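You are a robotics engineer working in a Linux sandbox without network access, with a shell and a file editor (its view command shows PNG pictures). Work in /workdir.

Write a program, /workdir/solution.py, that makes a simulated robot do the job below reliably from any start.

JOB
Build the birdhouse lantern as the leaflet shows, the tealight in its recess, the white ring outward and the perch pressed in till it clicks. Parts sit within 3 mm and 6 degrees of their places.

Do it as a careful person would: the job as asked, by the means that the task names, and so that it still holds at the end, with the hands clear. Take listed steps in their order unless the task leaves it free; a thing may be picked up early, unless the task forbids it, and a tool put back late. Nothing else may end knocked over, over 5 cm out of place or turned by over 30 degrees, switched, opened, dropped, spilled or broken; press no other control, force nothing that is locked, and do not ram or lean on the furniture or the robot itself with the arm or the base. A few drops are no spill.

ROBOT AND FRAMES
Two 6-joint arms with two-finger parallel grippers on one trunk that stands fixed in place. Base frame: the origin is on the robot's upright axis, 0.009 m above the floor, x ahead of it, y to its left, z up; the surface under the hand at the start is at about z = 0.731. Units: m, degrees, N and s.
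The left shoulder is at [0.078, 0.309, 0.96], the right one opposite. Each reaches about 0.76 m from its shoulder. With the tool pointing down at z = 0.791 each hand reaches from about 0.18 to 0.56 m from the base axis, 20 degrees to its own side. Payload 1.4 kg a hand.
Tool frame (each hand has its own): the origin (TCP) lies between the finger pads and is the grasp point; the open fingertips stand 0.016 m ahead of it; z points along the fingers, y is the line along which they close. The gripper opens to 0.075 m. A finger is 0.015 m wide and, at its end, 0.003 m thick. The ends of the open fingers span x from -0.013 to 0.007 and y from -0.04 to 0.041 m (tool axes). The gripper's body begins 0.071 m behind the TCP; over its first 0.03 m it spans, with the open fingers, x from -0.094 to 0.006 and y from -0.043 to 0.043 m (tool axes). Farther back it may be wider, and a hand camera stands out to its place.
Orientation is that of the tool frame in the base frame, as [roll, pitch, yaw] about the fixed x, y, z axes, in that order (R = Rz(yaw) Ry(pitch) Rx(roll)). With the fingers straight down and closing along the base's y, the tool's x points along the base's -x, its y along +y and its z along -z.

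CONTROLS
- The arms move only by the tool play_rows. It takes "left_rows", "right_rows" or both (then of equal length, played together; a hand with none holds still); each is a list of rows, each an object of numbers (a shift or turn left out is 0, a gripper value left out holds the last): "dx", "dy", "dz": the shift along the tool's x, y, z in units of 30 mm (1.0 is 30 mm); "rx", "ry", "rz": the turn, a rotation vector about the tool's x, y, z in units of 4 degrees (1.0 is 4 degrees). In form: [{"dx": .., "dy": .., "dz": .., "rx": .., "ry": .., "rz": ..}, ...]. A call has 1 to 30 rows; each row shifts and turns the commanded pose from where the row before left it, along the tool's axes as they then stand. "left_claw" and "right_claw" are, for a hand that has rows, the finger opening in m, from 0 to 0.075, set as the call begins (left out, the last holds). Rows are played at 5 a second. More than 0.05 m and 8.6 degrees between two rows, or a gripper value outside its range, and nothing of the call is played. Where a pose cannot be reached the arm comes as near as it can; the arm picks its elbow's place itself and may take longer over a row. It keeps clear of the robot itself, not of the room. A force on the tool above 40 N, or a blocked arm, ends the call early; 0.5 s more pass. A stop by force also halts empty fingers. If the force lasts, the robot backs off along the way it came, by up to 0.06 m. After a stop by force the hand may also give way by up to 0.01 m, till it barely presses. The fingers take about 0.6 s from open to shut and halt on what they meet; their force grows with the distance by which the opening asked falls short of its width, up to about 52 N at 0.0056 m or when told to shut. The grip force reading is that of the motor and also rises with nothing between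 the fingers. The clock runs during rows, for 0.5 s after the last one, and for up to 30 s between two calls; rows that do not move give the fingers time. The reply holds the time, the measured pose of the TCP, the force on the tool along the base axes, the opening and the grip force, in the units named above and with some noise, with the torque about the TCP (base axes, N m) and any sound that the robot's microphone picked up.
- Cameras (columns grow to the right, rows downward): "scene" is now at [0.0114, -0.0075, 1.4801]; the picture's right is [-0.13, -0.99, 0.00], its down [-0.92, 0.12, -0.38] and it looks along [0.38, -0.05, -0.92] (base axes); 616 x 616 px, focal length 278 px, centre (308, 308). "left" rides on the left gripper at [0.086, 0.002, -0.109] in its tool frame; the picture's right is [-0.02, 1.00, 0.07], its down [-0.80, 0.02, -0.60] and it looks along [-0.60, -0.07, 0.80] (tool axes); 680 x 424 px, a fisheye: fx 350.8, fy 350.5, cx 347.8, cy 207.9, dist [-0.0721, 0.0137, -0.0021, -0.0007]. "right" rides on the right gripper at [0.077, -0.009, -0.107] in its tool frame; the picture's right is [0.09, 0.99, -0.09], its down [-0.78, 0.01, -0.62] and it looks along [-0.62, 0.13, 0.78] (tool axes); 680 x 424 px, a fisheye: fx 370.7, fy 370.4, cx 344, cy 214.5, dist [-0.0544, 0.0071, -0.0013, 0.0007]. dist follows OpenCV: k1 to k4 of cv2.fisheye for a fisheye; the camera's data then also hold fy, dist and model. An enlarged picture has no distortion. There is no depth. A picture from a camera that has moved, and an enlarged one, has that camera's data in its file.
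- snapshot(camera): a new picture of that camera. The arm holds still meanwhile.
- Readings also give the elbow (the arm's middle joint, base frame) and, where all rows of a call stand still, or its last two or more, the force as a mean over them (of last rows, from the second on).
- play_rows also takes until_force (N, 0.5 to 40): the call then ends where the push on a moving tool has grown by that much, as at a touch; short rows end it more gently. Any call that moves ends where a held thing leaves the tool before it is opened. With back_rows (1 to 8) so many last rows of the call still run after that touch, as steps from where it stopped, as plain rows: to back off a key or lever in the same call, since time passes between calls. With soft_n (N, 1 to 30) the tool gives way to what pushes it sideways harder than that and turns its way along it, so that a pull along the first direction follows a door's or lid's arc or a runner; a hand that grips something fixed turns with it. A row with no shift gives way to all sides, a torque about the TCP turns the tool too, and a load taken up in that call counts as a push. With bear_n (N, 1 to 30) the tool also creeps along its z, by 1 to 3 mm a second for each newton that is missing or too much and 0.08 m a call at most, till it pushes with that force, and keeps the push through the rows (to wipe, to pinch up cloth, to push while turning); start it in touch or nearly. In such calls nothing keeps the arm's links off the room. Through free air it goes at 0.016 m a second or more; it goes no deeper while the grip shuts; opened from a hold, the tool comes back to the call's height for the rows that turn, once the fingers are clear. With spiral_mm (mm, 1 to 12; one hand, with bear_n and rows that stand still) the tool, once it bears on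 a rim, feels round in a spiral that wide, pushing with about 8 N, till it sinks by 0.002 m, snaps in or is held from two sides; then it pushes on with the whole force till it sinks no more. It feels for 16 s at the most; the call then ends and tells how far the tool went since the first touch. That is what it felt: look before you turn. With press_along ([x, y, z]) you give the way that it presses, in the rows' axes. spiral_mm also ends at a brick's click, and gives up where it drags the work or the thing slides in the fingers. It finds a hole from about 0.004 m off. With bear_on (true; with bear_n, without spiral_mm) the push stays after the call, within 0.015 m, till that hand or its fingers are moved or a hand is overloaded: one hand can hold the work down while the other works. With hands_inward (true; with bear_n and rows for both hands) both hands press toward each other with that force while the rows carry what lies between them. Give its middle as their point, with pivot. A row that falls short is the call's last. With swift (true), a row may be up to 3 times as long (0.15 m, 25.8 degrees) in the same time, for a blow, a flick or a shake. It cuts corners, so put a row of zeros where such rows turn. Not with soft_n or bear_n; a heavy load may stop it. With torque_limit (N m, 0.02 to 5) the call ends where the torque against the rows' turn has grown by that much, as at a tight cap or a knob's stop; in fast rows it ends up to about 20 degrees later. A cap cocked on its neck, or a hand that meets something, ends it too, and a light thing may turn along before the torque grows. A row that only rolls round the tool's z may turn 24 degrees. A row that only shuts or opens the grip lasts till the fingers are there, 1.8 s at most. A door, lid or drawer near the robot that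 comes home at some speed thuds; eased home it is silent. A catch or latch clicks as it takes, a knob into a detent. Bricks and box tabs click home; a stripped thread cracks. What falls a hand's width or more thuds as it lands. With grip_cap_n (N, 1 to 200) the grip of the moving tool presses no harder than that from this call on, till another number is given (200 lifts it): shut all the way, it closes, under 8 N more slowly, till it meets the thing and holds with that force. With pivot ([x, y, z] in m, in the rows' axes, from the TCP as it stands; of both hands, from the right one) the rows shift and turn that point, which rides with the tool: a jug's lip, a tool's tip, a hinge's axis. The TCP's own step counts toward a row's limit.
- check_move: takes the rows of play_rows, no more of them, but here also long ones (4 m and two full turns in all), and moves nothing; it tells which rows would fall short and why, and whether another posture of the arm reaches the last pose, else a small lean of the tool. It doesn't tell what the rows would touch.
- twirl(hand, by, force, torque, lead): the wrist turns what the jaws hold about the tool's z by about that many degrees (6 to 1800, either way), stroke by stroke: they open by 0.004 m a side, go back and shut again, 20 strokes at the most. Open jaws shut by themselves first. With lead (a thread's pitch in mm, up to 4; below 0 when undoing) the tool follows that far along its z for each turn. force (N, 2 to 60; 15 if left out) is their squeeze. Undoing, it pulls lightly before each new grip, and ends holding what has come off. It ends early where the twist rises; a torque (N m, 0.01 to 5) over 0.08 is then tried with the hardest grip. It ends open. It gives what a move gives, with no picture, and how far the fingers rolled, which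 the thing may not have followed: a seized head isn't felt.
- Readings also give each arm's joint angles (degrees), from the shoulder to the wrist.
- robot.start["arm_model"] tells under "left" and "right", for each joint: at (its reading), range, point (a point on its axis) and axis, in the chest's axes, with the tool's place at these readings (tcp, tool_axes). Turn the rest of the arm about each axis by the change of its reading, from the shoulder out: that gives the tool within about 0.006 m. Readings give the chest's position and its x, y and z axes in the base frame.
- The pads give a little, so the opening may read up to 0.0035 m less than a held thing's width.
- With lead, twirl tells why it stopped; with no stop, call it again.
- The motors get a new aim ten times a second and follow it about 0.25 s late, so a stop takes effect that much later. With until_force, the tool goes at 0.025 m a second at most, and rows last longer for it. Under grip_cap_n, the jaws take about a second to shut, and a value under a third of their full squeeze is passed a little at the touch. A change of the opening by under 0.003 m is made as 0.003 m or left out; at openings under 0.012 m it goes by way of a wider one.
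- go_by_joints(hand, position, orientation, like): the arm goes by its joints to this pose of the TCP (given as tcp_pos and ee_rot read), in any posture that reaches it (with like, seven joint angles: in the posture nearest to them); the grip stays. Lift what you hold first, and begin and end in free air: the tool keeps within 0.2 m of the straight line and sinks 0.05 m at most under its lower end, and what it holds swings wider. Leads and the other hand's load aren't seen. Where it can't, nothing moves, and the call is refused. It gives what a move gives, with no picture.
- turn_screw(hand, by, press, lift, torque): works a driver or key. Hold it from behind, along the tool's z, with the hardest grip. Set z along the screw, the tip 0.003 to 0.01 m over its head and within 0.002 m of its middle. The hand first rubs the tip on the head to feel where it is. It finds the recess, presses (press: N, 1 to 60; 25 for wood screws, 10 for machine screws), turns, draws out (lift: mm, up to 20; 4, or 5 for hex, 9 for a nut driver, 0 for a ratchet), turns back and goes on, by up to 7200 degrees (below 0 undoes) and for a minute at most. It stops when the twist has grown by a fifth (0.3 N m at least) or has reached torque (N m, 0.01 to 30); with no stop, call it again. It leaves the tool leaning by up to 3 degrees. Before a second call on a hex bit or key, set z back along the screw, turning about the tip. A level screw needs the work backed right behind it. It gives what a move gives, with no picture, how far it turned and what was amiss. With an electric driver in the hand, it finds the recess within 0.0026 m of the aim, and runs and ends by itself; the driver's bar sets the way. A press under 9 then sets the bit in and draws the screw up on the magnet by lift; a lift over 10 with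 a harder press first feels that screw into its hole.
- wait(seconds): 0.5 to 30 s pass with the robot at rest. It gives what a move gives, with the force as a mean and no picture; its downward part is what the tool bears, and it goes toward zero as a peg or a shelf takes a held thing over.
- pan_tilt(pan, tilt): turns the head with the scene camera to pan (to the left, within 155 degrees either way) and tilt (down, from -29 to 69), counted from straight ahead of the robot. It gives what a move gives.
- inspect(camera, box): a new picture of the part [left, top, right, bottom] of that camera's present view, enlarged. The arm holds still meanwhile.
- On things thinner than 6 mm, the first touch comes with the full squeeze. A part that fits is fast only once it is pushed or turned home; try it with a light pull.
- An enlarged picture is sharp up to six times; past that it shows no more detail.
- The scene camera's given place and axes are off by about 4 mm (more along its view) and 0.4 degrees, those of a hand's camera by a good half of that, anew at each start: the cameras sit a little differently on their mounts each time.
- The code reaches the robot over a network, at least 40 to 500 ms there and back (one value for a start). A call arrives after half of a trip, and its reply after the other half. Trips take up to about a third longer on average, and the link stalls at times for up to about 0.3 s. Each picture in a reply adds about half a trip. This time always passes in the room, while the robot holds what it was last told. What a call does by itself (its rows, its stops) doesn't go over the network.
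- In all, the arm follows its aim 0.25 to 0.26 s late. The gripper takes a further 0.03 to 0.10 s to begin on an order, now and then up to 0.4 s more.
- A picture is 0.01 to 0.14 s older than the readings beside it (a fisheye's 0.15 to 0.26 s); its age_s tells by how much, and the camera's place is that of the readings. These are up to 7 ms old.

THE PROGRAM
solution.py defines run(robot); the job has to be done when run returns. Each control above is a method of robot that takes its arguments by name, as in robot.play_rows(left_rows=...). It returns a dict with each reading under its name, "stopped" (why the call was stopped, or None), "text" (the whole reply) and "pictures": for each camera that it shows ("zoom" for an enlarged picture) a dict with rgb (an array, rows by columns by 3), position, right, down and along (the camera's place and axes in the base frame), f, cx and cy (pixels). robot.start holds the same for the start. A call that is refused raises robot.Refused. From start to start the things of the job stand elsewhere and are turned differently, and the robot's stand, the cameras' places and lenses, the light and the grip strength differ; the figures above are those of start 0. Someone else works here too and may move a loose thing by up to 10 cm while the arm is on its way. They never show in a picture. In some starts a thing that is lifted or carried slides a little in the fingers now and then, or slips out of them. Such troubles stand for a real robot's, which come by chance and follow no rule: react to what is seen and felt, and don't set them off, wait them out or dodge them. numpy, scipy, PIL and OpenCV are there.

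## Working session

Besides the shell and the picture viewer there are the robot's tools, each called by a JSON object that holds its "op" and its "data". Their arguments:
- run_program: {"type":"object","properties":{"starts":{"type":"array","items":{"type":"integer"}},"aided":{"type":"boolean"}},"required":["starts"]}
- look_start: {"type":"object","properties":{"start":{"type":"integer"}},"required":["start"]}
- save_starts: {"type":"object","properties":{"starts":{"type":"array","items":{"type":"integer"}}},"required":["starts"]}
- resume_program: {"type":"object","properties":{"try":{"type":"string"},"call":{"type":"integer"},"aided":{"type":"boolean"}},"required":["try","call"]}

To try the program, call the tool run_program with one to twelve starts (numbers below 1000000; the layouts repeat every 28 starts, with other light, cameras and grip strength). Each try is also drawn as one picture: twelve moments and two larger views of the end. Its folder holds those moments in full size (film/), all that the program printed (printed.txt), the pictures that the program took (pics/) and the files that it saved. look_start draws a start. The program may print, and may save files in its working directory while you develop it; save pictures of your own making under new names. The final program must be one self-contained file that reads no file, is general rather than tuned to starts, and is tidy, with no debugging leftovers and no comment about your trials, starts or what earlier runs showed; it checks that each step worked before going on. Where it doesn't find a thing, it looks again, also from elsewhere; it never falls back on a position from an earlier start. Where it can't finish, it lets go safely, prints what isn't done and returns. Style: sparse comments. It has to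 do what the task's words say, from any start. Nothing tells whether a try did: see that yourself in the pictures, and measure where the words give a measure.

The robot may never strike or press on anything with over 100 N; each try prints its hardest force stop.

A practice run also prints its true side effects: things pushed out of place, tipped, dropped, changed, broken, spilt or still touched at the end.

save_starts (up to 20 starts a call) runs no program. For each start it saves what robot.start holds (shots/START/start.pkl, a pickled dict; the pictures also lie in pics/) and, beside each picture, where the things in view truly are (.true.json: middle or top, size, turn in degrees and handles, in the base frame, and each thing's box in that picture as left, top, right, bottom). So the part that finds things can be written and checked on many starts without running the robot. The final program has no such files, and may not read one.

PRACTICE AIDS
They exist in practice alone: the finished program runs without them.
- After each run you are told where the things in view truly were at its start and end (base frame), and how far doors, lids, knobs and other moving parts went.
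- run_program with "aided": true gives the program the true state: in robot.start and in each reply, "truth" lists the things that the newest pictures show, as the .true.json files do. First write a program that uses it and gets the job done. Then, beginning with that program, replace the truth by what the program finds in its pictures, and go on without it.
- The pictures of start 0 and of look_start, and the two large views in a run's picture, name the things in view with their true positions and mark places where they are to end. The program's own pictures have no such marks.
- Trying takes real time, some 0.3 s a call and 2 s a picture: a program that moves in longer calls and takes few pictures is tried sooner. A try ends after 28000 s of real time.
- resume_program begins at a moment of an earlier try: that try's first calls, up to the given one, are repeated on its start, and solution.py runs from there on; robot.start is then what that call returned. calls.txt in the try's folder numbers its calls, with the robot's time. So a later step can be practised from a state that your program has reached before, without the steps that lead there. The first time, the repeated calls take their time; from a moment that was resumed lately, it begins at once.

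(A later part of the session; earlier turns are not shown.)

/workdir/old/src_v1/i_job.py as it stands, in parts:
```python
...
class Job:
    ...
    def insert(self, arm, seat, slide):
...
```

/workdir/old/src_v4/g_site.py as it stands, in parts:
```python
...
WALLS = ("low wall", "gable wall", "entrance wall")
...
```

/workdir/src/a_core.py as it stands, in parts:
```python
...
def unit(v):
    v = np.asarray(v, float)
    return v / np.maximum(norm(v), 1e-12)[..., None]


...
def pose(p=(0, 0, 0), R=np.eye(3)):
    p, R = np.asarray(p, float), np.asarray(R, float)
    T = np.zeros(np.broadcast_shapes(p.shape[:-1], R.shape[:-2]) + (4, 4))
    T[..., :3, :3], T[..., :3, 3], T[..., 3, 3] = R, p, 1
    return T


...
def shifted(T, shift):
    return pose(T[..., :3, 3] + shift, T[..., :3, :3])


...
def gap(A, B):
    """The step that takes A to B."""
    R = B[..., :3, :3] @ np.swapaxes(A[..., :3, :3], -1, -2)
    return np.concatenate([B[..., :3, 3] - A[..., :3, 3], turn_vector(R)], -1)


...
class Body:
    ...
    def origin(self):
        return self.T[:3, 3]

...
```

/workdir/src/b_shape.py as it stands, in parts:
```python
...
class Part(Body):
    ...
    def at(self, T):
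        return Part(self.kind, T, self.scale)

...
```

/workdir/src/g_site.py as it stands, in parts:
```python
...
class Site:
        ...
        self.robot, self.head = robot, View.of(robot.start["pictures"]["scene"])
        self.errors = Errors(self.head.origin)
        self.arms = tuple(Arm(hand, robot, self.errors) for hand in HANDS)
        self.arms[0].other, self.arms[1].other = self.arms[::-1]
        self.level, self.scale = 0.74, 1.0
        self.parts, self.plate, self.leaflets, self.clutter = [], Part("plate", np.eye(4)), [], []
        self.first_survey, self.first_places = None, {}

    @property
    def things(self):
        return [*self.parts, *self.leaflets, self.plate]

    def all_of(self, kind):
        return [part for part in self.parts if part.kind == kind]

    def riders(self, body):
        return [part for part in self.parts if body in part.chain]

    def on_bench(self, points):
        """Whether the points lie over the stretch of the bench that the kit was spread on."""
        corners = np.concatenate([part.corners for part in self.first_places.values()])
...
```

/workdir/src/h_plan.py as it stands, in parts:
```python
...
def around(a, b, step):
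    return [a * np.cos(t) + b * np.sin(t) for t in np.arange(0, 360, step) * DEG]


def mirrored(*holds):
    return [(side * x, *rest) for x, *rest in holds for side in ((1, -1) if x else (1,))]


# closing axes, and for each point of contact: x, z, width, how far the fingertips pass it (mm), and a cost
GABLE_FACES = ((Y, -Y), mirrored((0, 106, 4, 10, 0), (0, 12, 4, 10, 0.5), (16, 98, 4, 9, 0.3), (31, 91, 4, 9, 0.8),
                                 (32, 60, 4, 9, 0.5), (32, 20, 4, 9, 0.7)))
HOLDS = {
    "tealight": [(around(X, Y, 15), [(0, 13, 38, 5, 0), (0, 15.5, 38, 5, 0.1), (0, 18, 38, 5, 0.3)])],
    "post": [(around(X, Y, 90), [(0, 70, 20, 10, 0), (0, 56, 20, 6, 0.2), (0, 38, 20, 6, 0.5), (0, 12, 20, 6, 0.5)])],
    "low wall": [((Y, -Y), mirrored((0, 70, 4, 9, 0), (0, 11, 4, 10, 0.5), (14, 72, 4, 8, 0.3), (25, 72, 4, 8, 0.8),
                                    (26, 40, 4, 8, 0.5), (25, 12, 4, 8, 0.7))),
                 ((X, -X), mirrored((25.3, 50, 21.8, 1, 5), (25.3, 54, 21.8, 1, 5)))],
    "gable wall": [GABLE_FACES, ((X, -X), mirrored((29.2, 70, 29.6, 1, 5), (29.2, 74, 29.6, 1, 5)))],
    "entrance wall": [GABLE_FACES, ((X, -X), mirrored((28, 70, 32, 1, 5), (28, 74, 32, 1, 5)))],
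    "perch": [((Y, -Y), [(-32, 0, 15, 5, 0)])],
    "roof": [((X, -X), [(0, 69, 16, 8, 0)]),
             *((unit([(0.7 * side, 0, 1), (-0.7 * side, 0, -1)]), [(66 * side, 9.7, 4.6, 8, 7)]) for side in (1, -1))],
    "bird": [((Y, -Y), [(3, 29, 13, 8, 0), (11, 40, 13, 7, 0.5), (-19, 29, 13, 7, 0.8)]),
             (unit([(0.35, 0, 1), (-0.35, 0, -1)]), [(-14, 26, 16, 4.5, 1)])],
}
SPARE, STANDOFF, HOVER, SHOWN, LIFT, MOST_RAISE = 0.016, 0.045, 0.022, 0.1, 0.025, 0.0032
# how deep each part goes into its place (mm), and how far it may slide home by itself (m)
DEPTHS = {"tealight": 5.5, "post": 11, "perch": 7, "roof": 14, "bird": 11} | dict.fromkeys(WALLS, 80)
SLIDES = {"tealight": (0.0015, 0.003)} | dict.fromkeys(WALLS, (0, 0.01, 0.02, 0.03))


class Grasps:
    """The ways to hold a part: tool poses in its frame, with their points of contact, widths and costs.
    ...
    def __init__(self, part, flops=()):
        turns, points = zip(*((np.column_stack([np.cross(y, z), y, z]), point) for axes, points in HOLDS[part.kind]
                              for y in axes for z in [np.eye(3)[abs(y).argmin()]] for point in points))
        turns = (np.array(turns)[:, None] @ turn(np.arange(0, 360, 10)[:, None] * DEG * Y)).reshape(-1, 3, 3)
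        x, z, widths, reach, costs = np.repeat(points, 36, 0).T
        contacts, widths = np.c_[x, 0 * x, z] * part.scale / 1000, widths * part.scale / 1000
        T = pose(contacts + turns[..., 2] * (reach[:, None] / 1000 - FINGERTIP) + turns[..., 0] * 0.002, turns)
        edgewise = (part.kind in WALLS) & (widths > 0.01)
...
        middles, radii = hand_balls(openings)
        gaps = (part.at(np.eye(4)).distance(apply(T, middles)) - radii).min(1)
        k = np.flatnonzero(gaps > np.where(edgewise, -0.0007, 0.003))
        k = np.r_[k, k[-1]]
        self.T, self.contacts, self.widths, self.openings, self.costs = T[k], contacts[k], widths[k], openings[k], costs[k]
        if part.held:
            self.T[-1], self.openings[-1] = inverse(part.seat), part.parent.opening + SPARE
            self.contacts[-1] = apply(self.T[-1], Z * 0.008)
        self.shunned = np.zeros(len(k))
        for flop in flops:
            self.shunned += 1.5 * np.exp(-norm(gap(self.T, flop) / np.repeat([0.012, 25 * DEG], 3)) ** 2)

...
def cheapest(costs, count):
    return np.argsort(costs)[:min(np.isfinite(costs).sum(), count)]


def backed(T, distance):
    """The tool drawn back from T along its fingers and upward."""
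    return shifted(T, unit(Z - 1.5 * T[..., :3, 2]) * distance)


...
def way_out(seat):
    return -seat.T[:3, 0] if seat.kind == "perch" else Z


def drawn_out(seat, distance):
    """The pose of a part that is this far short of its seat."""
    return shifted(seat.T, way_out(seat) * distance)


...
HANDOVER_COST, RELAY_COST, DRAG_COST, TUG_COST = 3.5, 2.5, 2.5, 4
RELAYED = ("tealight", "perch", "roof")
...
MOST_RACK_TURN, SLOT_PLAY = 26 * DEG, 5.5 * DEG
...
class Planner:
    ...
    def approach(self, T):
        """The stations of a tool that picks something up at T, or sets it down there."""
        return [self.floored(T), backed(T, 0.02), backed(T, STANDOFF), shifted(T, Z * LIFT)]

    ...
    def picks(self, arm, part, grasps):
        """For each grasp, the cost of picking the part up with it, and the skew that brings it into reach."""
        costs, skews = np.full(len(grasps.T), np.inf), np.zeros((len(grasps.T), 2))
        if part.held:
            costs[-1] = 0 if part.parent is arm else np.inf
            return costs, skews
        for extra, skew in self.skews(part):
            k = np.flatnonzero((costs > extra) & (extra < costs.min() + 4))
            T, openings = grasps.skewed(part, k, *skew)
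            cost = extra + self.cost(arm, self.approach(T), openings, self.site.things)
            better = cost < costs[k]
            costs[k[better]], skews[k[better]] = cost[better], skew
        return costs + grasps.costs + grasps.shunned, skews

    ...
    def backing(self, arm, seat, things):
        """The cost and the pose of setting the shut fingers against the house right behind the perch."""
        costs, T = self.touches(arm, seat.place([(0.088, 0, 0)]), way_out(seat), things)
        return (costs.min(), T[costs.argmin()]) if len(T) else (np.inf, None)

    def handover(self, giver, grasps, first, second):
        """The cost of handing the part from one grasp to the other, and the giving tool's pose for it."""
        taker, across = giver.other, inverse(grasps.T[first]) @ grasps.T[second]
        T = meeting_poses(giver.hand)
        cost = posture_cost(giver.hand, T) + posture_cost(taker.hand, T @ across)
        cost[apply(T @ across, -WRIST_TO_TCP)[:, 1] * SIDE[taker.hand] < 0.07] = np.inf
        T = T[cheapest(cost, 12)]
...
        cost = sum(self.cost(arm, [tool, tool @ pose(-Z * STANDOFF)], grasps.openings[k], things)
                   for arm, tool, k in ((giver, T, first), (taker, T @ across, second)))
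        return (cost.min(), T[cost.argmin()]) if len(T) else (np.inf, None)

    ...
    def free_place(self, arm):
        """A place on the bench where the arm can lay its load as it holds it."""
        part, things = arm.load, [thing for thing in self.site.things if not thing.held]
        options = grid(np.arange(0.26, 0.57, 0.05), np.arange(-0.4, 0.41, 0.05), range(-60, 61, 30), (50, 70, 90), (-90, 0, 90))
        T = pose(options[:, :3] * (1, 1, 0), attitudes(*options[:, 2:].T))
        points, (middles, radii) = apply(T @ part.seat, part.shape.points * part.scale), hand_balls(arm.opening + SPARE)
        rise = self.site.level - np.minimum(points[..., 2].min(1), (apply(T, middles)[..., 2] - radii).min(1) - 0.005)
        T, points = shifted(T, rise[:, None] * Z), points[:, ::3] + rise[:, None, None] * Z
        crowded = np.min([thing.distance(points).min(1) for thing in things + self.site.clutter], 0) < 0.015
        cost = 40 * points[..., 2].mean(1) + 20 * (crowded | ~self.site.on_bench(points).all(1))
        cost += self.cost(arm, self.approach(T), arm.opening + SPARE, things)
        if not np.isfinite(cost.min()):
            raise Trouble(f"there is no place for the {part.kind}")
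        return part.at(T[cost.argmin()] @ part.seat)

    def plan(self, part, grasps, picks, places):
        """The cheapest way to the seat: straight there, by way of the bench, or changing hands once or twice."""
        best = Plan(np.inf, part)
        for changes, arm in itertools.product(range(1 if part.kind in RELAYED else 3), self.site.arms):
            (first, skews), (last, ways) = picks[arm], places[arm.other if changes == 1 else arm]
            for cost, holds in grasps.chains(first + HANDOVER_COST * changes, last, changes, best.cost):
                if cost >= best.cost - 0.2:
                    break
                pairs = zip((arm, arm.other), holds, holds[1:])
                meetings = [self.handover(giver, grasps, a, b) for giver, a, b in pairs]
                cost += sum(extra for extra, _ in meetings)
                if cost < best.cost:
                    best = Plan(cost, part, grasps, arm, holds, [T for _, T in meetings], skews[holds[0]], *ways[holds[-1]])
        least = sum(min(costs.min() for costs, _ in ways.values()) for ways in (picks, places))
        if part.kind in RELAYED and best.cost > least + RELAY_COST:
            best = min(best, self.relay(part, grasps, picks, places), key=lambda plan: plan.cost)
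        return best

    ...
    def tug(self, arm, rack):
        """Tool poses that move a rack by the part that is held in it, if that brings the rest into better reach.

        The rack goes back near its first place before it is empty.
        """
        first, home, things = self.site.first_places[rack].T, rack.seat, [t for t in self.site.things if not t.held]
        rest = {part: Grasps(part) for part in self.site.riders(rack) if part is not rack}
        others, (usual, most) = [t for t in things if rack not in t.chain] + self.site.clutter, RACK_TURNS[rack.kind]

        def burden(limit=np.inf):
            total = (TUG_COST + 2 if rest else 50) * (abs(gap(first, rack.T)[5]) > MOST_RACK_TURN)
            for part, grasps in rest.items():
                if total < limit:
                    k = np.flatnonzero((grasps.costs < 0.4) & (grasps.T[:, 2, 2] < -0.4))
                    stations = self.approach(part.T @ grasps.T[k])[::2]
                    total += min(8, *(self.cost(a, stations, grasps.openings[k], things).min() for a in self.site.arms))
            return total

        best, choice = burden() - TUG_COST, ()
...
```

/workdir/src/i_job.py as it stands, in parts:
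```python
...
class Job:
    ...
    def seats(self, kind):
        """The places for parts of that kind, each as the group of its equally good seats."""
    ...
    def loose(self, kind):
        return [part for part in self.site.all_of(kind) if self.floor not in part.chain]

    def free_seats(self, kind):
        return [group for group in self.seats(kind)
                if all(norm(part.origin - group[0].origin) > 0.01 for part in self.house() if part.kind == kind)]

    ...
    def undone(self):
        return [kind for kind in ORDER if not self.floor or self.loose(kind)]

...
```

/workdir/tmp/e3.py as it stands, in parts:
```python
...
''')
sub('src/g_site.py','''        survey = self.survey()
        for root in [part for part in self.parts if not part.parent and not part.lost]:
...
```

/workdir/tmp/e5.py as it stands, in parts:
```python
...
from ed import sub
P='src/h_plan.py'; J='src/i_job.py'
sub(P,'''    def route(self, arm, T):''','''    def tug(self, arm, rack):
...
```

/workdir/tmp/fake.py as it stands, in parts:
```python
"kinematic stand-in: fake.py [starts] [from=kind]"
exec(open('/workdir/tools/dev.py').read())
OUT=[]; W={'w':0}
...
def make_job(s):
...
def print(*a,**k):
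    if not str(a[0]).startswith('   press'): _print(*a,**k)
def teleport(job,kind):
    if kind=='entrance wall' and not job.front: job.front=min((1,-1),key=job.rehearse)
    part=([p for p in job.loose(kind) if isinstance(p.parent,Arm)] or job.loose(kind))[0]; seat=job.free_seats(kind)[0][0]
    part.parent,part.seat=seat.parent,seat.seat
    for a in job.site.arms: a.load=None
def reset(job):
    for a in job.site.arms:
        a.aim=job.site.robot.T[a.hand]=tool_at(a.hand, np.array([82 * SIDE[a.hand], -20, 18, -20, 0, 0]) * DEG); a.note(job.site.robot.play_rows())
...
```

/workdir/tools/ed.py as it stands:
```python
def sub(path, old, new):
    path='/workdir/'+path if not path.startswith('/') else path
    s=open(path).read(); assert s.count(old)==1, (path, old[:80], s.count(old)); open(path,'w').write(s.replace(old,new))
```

```bash
cd /workdir && cat > tmp/e6.py <<'E'
import sys,re; sys.path.insert(0,'/workdir/tools')
from ed import sub
P='src/h_plan.py'; J='src/i_job.py'
s=open('/workdir/'+P).read()
a=s.index('def mirrored'); b=s.index('SPARE, STANDOFF')
s=s[:a]+'''def mirrored(*holds):
    return [((side * x, side * y, z), *rest) for (x, y, z), *rest in holds for side in ((1, -1) if x or y else (1,))]


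def edgewise(x, width, heights):
    return (X, -X), mirrored(*(((x, 0, z), width, 1, 5) for z in heights))


# closing axes, and for each: the point of contact, the width there, how far the fingertips pass it (mm), and a cost
GABLE_FACES = ((Y, -Y), mirrored(((0, 0, 106), 4, 10, 0), ((0, 0, 12), 4, 10, 0.5), ((16, 0, 98), 4, 9, 0.3),
                                 ((31, 0, 91), 4, 9, 0.8), ((32, 0, 60), 4, 9, 0.5), ((32, 0, 20), 4, 9, 0.7)))
HOLDS = {
    "tealight": [(around(X, Y, 15), [((0, 0, 13), 38, 5, 0), ((0, 0, 15.5), 38, 5, 0.1), ((0, 0, 18), 38, 5, 0.3)])],
    "post": [(around(X, Y, 90), [((0, 0, 70), 20, 10, 0), ((0, 0, 56), 20, 6, 0.2), ((0, 0, 38), 20, 6, 0.5),
                                 ((0, 0, 12), 20, 6, 0.5)])],
    "low wall": [((Y, -Y), mirrored(((0, 0, 70), 4, 9, 0), ((0, 0, 11), 4, 10, 0.5), ((14, 0, 72), 4, 8, 0.3),
                                    ((25, 0, 72), 4, 8, 0.8), ((26, 0, 40), 4, 8, 0.5), ((25, 0, 12), 4, 8, 0.7))),
                 edgewise(25.3, 21.8, (50, 54))],
    "gable wall": [GABLE_FACES, edgewise(29.2, 29.6, (70, 74))],
    "entrance wall": [GABLE_FACES, edgewise(28, 32, (70, 74))],
    "perch": [((Y, -Y), [((-32, 0, 0), 15, 5, 0)])],
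    "roof": [((X, -X), mirrored(((0, 0, 69), 16, 8, 0), ((0, 38, 69), 16, 8, 2.5))),
             *((unit([(0.7 * side, 0, 1), (-0.7 * side, 0, -1)]), [((66 * side, 0, 9.7), 4.6, 8, 7)]) for side in (1, -1))],
    "bird": [((Y, -Y), [((3, 0, 29), 13, 8, 0), ((11, 0, 40), 13, 7, 0.5), ((-19, 0, 29), 13, 7, 0.8)]),
             (unit([(0.35, 0, 1), (-0.35, 0, -1)]), [((-14, 0, 26), 16, 4.5, 1)])],
}
'''+s[b:]
open('/workdir/'+P,'w').write(s)
sub(P,'''        x, z, widths, reach, costs = np.repeat(points, 36, 0).T
        contacts, widths = np.c_[x, 0 * x, z] * part.scale / 1000, widths * part.scale / 1000
''','''        contacts, widths, reach, costs = (np.repeat(np.array(column, float), 36, 0) for column in zip(*points))
        contacts, widths = contacts * part.scale / 1000, widths * part.scale / 1000
''')
sub(P,'''        edgewise = (part.kind in WALLS) & (widths > 0.01)
        openings = widths + np.where(edgewise, 0.009, SPARE)
''','''        tight = (part.kind in WALLS) & (widths > 0.01)
        openings = widths + np.where(tight, 0.009, SPARE)
''')
sub(P,'np.where(edgewise, -0.0007','np.where(tight, -0.0007')
sub(P,'range(1 if part.kind in RELAYED else 3)','range(1 if part.kind in RELAYED[:2] else 3)')
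sub(P,'''            total = (TUG_COST + 2 if rest else 50) * (abs(gap(first, rack.T)[5]) > MOST_RACK_TURN)
            for part, grasps in rest.items():
                if total < limit:
                    k = np.flatnonzero((grasps.costs < 0.4) & (grasps.T[:, 2, 2] < -0.4))
                    stations = self.approach(part.T @ grasps.T[k])[::2]
                    total += min(8, *(self.cost(a, stations, grasps.openings[k], things).min() for a in self.site.arms))
            return total
''','''            total = (14 if rest else 50) * (abs(gap(first, rack.T)[5]) > MOST_RACK_TURN)
            for part, grasps in rest.items():
                if total < limit:
                    total += min(25, *(self.picks(picker, part, grasps)[0].min() for picker in self.site.arms))
            return total
''')
sub(P,'''        rest = {part: Grasps(part) for part in self.site.riders(rack) if part is not rack}
''','''        rest = {part: Grasps(part) for part in sorted(self.site.riders(rack), key=lambda p: -p.origin[0]) if part is not rack}
''')
sub(P,'''            cost = extra + self.cost(arm, self.approach(T), openings, self.site.things)
''','''            cost = extra + self.cost(arm, self.approach(T), openings, self.site.standing)
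''')
sub(P,'rack.seat, [t for t in self.site.things if not t.held]','rack.seat, self.site.standing')
sub(P,'''        things = [thing for thing in self.site.things if not thing.held]
        cost = sum(self.cost(arm, [tool, tool @ pose(-Z * STANDOFF)], grasps.openings[k], things)''','''        cost = sum(self.cost(arm, [tool, tool @ pose(-Z * STANDOFF)], grasps.openings[k], self.site.standing)''')
sub(P,'arm.load, [thing for thing in self.site.things if not thing.held]','arm.load, self.site.standing')
sub('src/g_site.py','''    def all_of(self, kind):''','''    @property
    def standing(self):
        return [thing for thing in self.things if not thing.held]

    def all_of(self, kind):''')
E
python3 tmp/e6.py; (python3 tmp/fake.py 15 22 13 2 6 21 pos low ent gab > tmp/o1 & python3 tmp/fake.py 18 10 20 16 24 pos low ent gab roo > tmp/o2; wait); cat tmp/o1 tmp/o2
cat > tmp/d3.py <<'E'
__name__='x'; exec(open('/workdir/tmp/fake.py').read())
for s,kind in ((3,'perch'),):
  for front in (1,-1):
    job=make_job(s); reset(job); job.front=front; pl=job.planner
    while job.undone()[0]!=kind: teleport(job,job.undone()[0])
    part=job.loose(kind)[0]; g=Grasps(part); seats=job.free_seats(kind)[0]; things=[t for t in job.site.things if t is not part]
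    print(front,seats[0].origin,way_out(seats[0]))
    for arm in job.site.arms:
        for seat in seats:
            T,above=(drawn_out(seat,d)@g.T for d in (0,.029)); c=pl.cost(arm,[T,above,backed(T,.035),shifted(above,Z*SHOWN)],g.openings-.004,things)
            for k in cheapest(c,3): print('  ',arm.hand,'%.1f'%c[k],T[k,:3,2].round(2),T[k,:3,0].round(2),'back',pl.backing(arm.other,seat,[*things,arm.at(T[k])])[0])
E
python3 tmp/d3.py
```

```text
15 p p p p lo:r3.4(50,50 sk0/-6) TUG(-12 12 0) lo:l7.0(60,60 sk-15/-6 sl10) en:r1.5(60,60) ga:l>11.8(70,40 sk-10/6) 32s
22 p p p p l TUG(-29 -16 19) l en:r1.9(40,40 sk0/6) g 88s
13 p p p p l TUG(-29 17 -6) l en:r3.0(70,70 sk-5/6) g 54s
2 p p p po:l2.1(40,40) l TUG(-34 0 -19) l e g 75s
6 p TUG(-17 0 0) po:r2.4(60,60) po:l4.6(60,60) po:r4.8(60,60 sk-5/0) l lo:r>5.3(-40,40 sl10) e g 44s
21 p TUG(-29 17 2) p po:l1.6(60,60) po:l>>9.7(60,50) l lo:r>5.2(-40,50 sl10) e g 42s
18 p p p p lo:r7.1(70,70 sk0/6 sl30) <<THERE IS NO WAY TO TAKE THE LOW WALL TO ITS PLACE>> en:l9.3(70,70 sk-20/-6) ga:l5.2(40,40 sk-5/-6) ro:l>6.4(40,70) 33s
10 p p p p lo:r3.3(50,50 sk-5/-6) TUG(-20 -26 -15) l en:r>>9.2(60,70 sl10) ga:r1.5(60,60 sk0/6) r 56s
20 p p po:r7.9(50,50 sk-15/0) po:l>>9.1(40,60) l lo:r5.2(40,40 sl30) en:r4.9(20,20 sk5/6) ga:r3.1(50,50 sk5/6) r 27s
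16 p p p p l lo:r2.1(-20,-20 sl10) en:r4.7(50,50 sk-5/6) g r 22s
24 p TUG(-29 -17 8) p p po:l>>8.1(40,40) l l e ga:r3.9(60,60) ro:r5.4(60,60 sk15/0) 53s
1 [ 0.3916 -0.1126  0.7926] [-0.9994 -0.0349 -0.    ]
   left 3.1 [ 0.5   0.02 -0.87] [0.87 0.03 0.5 ] back inf
   left 4.4 [ 0.34  0.01 -0.94] [0.94 0.03 0.34] back inf
   left 1.7 [ 0.2  -0.85 -0.49] [0.98 0.18 0.09] back inf
   left 2.8 [ 0.37 -0.8  -0.47] [0.93 0.33 0.17] back inf
   left 3.1 [ 0.5   0.02 -0.87] [0.87 0.03 0.5 ] back inf
   left 4.4 [ 0.34  0.01 -0.94] [0.94 0.03 0.34] back inf
   left 1.7 [ 0.2  -0.85 -0.49] [0.98 0.18 0.09] back inf
   left 2.8 [ 0.37 -0.8  -0.47] [0.93 0.33 0.17] back inf
-1 [ 0.4804 -0.1094  0.7926] [ 0.9994  0.0349 -0.    ]
```

```bash
cd /workdir && wc -l src/*.py exp/hook.py && cat tools/build.sh && cat exp/hook.py
```

```text
   272 src/a_core.py
   156 src/b_shape.py
    75 src/c_kit.py
   204 src/d_fit.py
   208 src/e_robot.py
   319 src/f_find.py
   221 src/g_site.py
   508 src/h_plan.py
   499 src/i_job.py
    96 exp/hook.py
  2558 total
#!/bin/bash
# usage: build.sh files...  -> solution.py
cd /workdir; cat "$@" > solution.py; python3 -m py_compile solution.py && wc -l solution.py

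# ================================================================ dev hooks
import pickle, time, traceback, copyreg
np.set_printoptions(precision=4, suppress=True, linewidth=200)
def mm(g): return '[%.1f %.1f %.1f | %.1f %.1f %.1f]'%(*(g[:3]*1000),*(g[3:6]/DEG))
def freeze(o,memo):
    if isinstance(o,(Body,Errors,Site,Job,Planner,Clutter,Survey)):
        if id(o) in memo: return memo[id(o)][0]
        d={'__c':type(o).__name__}; memo[id(o)]=(d,o)
        for k,v in o.__dict__.items():
            if k in('robot','colours','shape','mishaps','unchanged') or k=='tiles' or k=='first_survey' and not memo.get('full'): continue
            d[k]=cv2.imencode('.jpg',v,[1,96,cv2.IMWRITE_JPEG_SAMPLING_FACTOR,cv2.IMWRITE_JPEG_SAMPLING_FACTOR_444] if o.dist is None and (o.f[0]>340 or o.size[0]!=616) else [1,10])[1] if k=='rgb' else freeze(v,memo)
        return d
    if isinstance(o,(list,tuple)): return type(o)(freeze(v,memo) for v in o)
    if isinstance(o,dict): return {'__d':freeze(list(o.items()),memo)}
    return o
def thaw(d,memo,robot=None):
    if isinstance(d,dict) and '__c' in d:
        if id(d) in memo: return memo[id(d)]
        o=memo[id(d)]=object.__new__(globals()[d['__c']])
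        for k,v in d.items():
            if k!='__c': setattr(o,k,thaw(v,memo,robot))
        if isinstance(o,View): View.__init__(o,cv2.imdecode(o.rgb,1),o.seat,o.f,o.centre,o.dist,o.parent)
        if isinstance(o,Part): o.__dict__={**Part(o.kind,o.seat).__dict__,**o.__dict__}
        if isinstance(o,(Arm,Site)): o.robot=robot
        if isinstance(o,Site): o.__dict__.setdefault('clutter',[])
        if isinstance(o,Job): o.mishaps=(Trouble,)
        return o
    if isinstance(d,(list,tuple)): return type(d)(thaw(v,memo,robot) for v in d)
    if isinstance(d,dict): return dict(thaw(d['__d'],memo,robot))
    return d
LOG={'n':0,'calls':0,'t0':time.time(),'job':None}
def wrap_method(cls,name,before=None,after=None):
    old=getattr(cls,name)
    def new(self,*a,**k):
        c=before(self,*a,**k) if before else None
        r=old(self,*a,**k)
        if after: after(self,r,c,*a,**k)
        return r
    setattr(cls,name,new)
def short(p): return p.kind[:3]+('R' if 'rack' in p.kind else '')+('*' if isinstance(p.parent,Arm) else '')
def hooks():
    import builtins; f=open('log.txt','w'); globals()['print']=lambda *a,**k: builtins.print(*a,**{**k,'file':f,'flush':True})
    def sb(s,*a,**k):
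        LOG['n']+=1; pickle.dump(freeze((LOG['job'],a),{}),open('look%03d.pkl'%LOG['n'],'wb')); return [x.T for x in s.arms],{p:p.seat for p in s.parts}
    def sa(s,r,c,views,parts,unsure,*a):
        print(' L%d c%d'%(LOG['n'],LOG['calls']),''.join(v.chain[-1].hand[0] if v.parent else 's' for v in views),' '.join('%s%.0f'%(short(p),q*100) for p,q in r.items()),
              *[x.hand[0]+mm(gap(T,x.T)) for x,T in zip(s.arms,c[0]) if norm(gap(T,x.T)[:3])>.0015],*[short(p)+mm(gap(c[1][p],p.seat)) for p in parts if p in c[1] and (p in unsure or norm(gap(c[1][p],p.seat)[:3])>.0012)])
    wrap_method(Site,'study',sb,sa)
    wrap_method(Site,'register',None,lambda s,r,c,v,*a:r or print('  view dropped',v.chain[-1].hand if v.parent else 'scene'))
    def pa(s,p,c,*a):
        G=p.grasps.T[p.holds]; pit=lambda T:round(np.degrees(np.arctan2(-T[2,0],-T[2,2])))
        print('PLAN c%d t%.0f cpu%.0f'%(LOG['calls'],time.time()-LOG['t0'],time.process_time()),p.part.kind,'%.1f'%p.cost,p.arm.hand,(p.grasps.contacts[p.holds]*1000).round().tolist(),'pitch',pit(p.part.T@G[0]),pit(p.seat.T@G[-1]),'skew','%d/%d'%tuple(np.round(p.skew/DEG)),'slide',p.slide,(p.seat.seat[:2,3]*1000).round(),'' if p.seat.parent else 'RELAY')
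    for name in ('step','review','press'): wrap_method(Job,name,lambda s,*a:pickle.dump(freeze((s,a),{'full':1}),open('job%03d.pkl'%LOG['calls'],'wb')))
    wrap_method(Job,'fetch',lambda s,p:pa(s,p,0))
    wrap_method(Job,'drag',lambda s,arm,root,T,shift:(print('DRAG c%d'%LOG['calls'],root.kind,arm.hand,(shift*1000).round()[:2]),root.T)[1],lambda s,r,c,arm,root,*a:print('dragged',mm(gap(c,root.T))))
    def ha(s,m,c,part,scene): print('HUNT c%d'%LOG['calls'],part.kind,*LOG.pop('sight',[]),*((m.parent and m.parent.kind,(m.middle*1000).round(),'lean %.0f'%(lean_of(m.T)/DEG),'askew'*m.askew) if m else ['NONE']),'%.0fs'%(time.process_time()-c))
    wrap_method(Job,'hunt',lambda *a:time.process_time(),ha)
    def sightings(s,part,old=Survey.sightings):
        LOG.setdefault('sight',[]).append('/')
        for b in old(s,part): LOG['sight'].append('%.0f'%(100*max([q for q,_ in b],default=0))); yield b
    Survey.sightings=sightings
    wrap_method(Job,'lay_aside',lambda s,a:print('ASIDE c%d'%LOG['calls'],a.load.kind))
    wrap_method(Job,'tug',lambda s,a,r:(r.T,LOG['calls']),lambda s,_,c,a,r:LOG['calls']>c[1] and print('TUG c%d'%c[1],mm(gap(c[0],r.T))))
    wrap_method(Job,'rehearse',None,lambda s,r,c,f:print('front',f,round(r,1)))
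    def wa(s,r,c,arm,seat,*a,**k):
        part=arm.load; way=way_out(seat); F=np.column_stack([np.cross(Z, way), Z, way]) if part.kind == "perch" else seat.T[:3, :3]
        miss=r
        print('   miss',*(((miss-way*depth_of(seat))@F)*1000).round(1).tolist(),(gap(seat.T, part.T)[3:]@F/DEG).round(1).tolist(),(arm.force@F).round().astype(int).tolist())
    wrap_method(Job,'watch',None,wa)
    wrap_method(Arm,'grip',None,lambda s,r,c,o,*a:o==0 and print('  grip c%d %.1f mm %.1f N'%(LOG['calls'],s.opening*1000,r[s.hand+'_grasp_force'])))
    wrap_method(Job,'__init__',lambda s,*a:LOG.update(job=s))
class Spy:
    def __init__(self,robot): self.r=robot; self.start=robot.start; self.Refused=robot.Refused
    def __getattr__(self,n):
        def call(**k):
            r=getattr(self.r,n)(**k); LOG['calls']+=1
            if n=='play_rows': LOG.setdefault('trace',{})[LOG['calls']]={**{k:v for k,v in r.items() if k not in('pictures','text')},**{a.hand+'_aim':a.aim for a in LOG['job'].site.arms}}
            odd=[l for l in r['text'].split('\n') if not l.startswith(('time','left_','right_','chest','head','left joints','right joints')) and l.strip()] if n=='play_rows' else []
            if r['stopped'] or odd: print('  !c%d'%LOG['calls'],' '.join(odd).replace('approached as far as the arm can','')[:260])
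            return r
        return call
def resumed(robot,path):
    o=thaw(pickle.load(open('/workdir/runs/'+path,'rb')),{},Spy(robot)); job=o[0] if isinstance(o,tuple) else o; LOG['job']=job
    for a in job.site.arms: a.note(robot.start)
    return job
def dump_end(job): pickle.dump(LOG.get('trace'),open('trace.pkl','wb')); pickle.dump(freeze(job,{'full':1}),open('end.pkl','wb')); print('END calls',LOG['calls'],'scale %.3f level %.4f'%(job.site.scale,job.site.level))
def oops():
    import sys; e=sys.exc_info()[1]; print('TROUBLE',e) if isinstance(e,Trouble) else print(traceback.format_exc()[-500:])
def run(robot):
    hooks(); job=Job(Spy(robot)); job.mishaps=(Trouble,); globals().update(MOST_SETBACKS=9,MOST_REPEATS=2)
    try: job.build()
    except Exception: oops()
    try: job.stand_down()
    except Exception: oops()
    print('UNDONE',job.undone()); dump_end(job)
```

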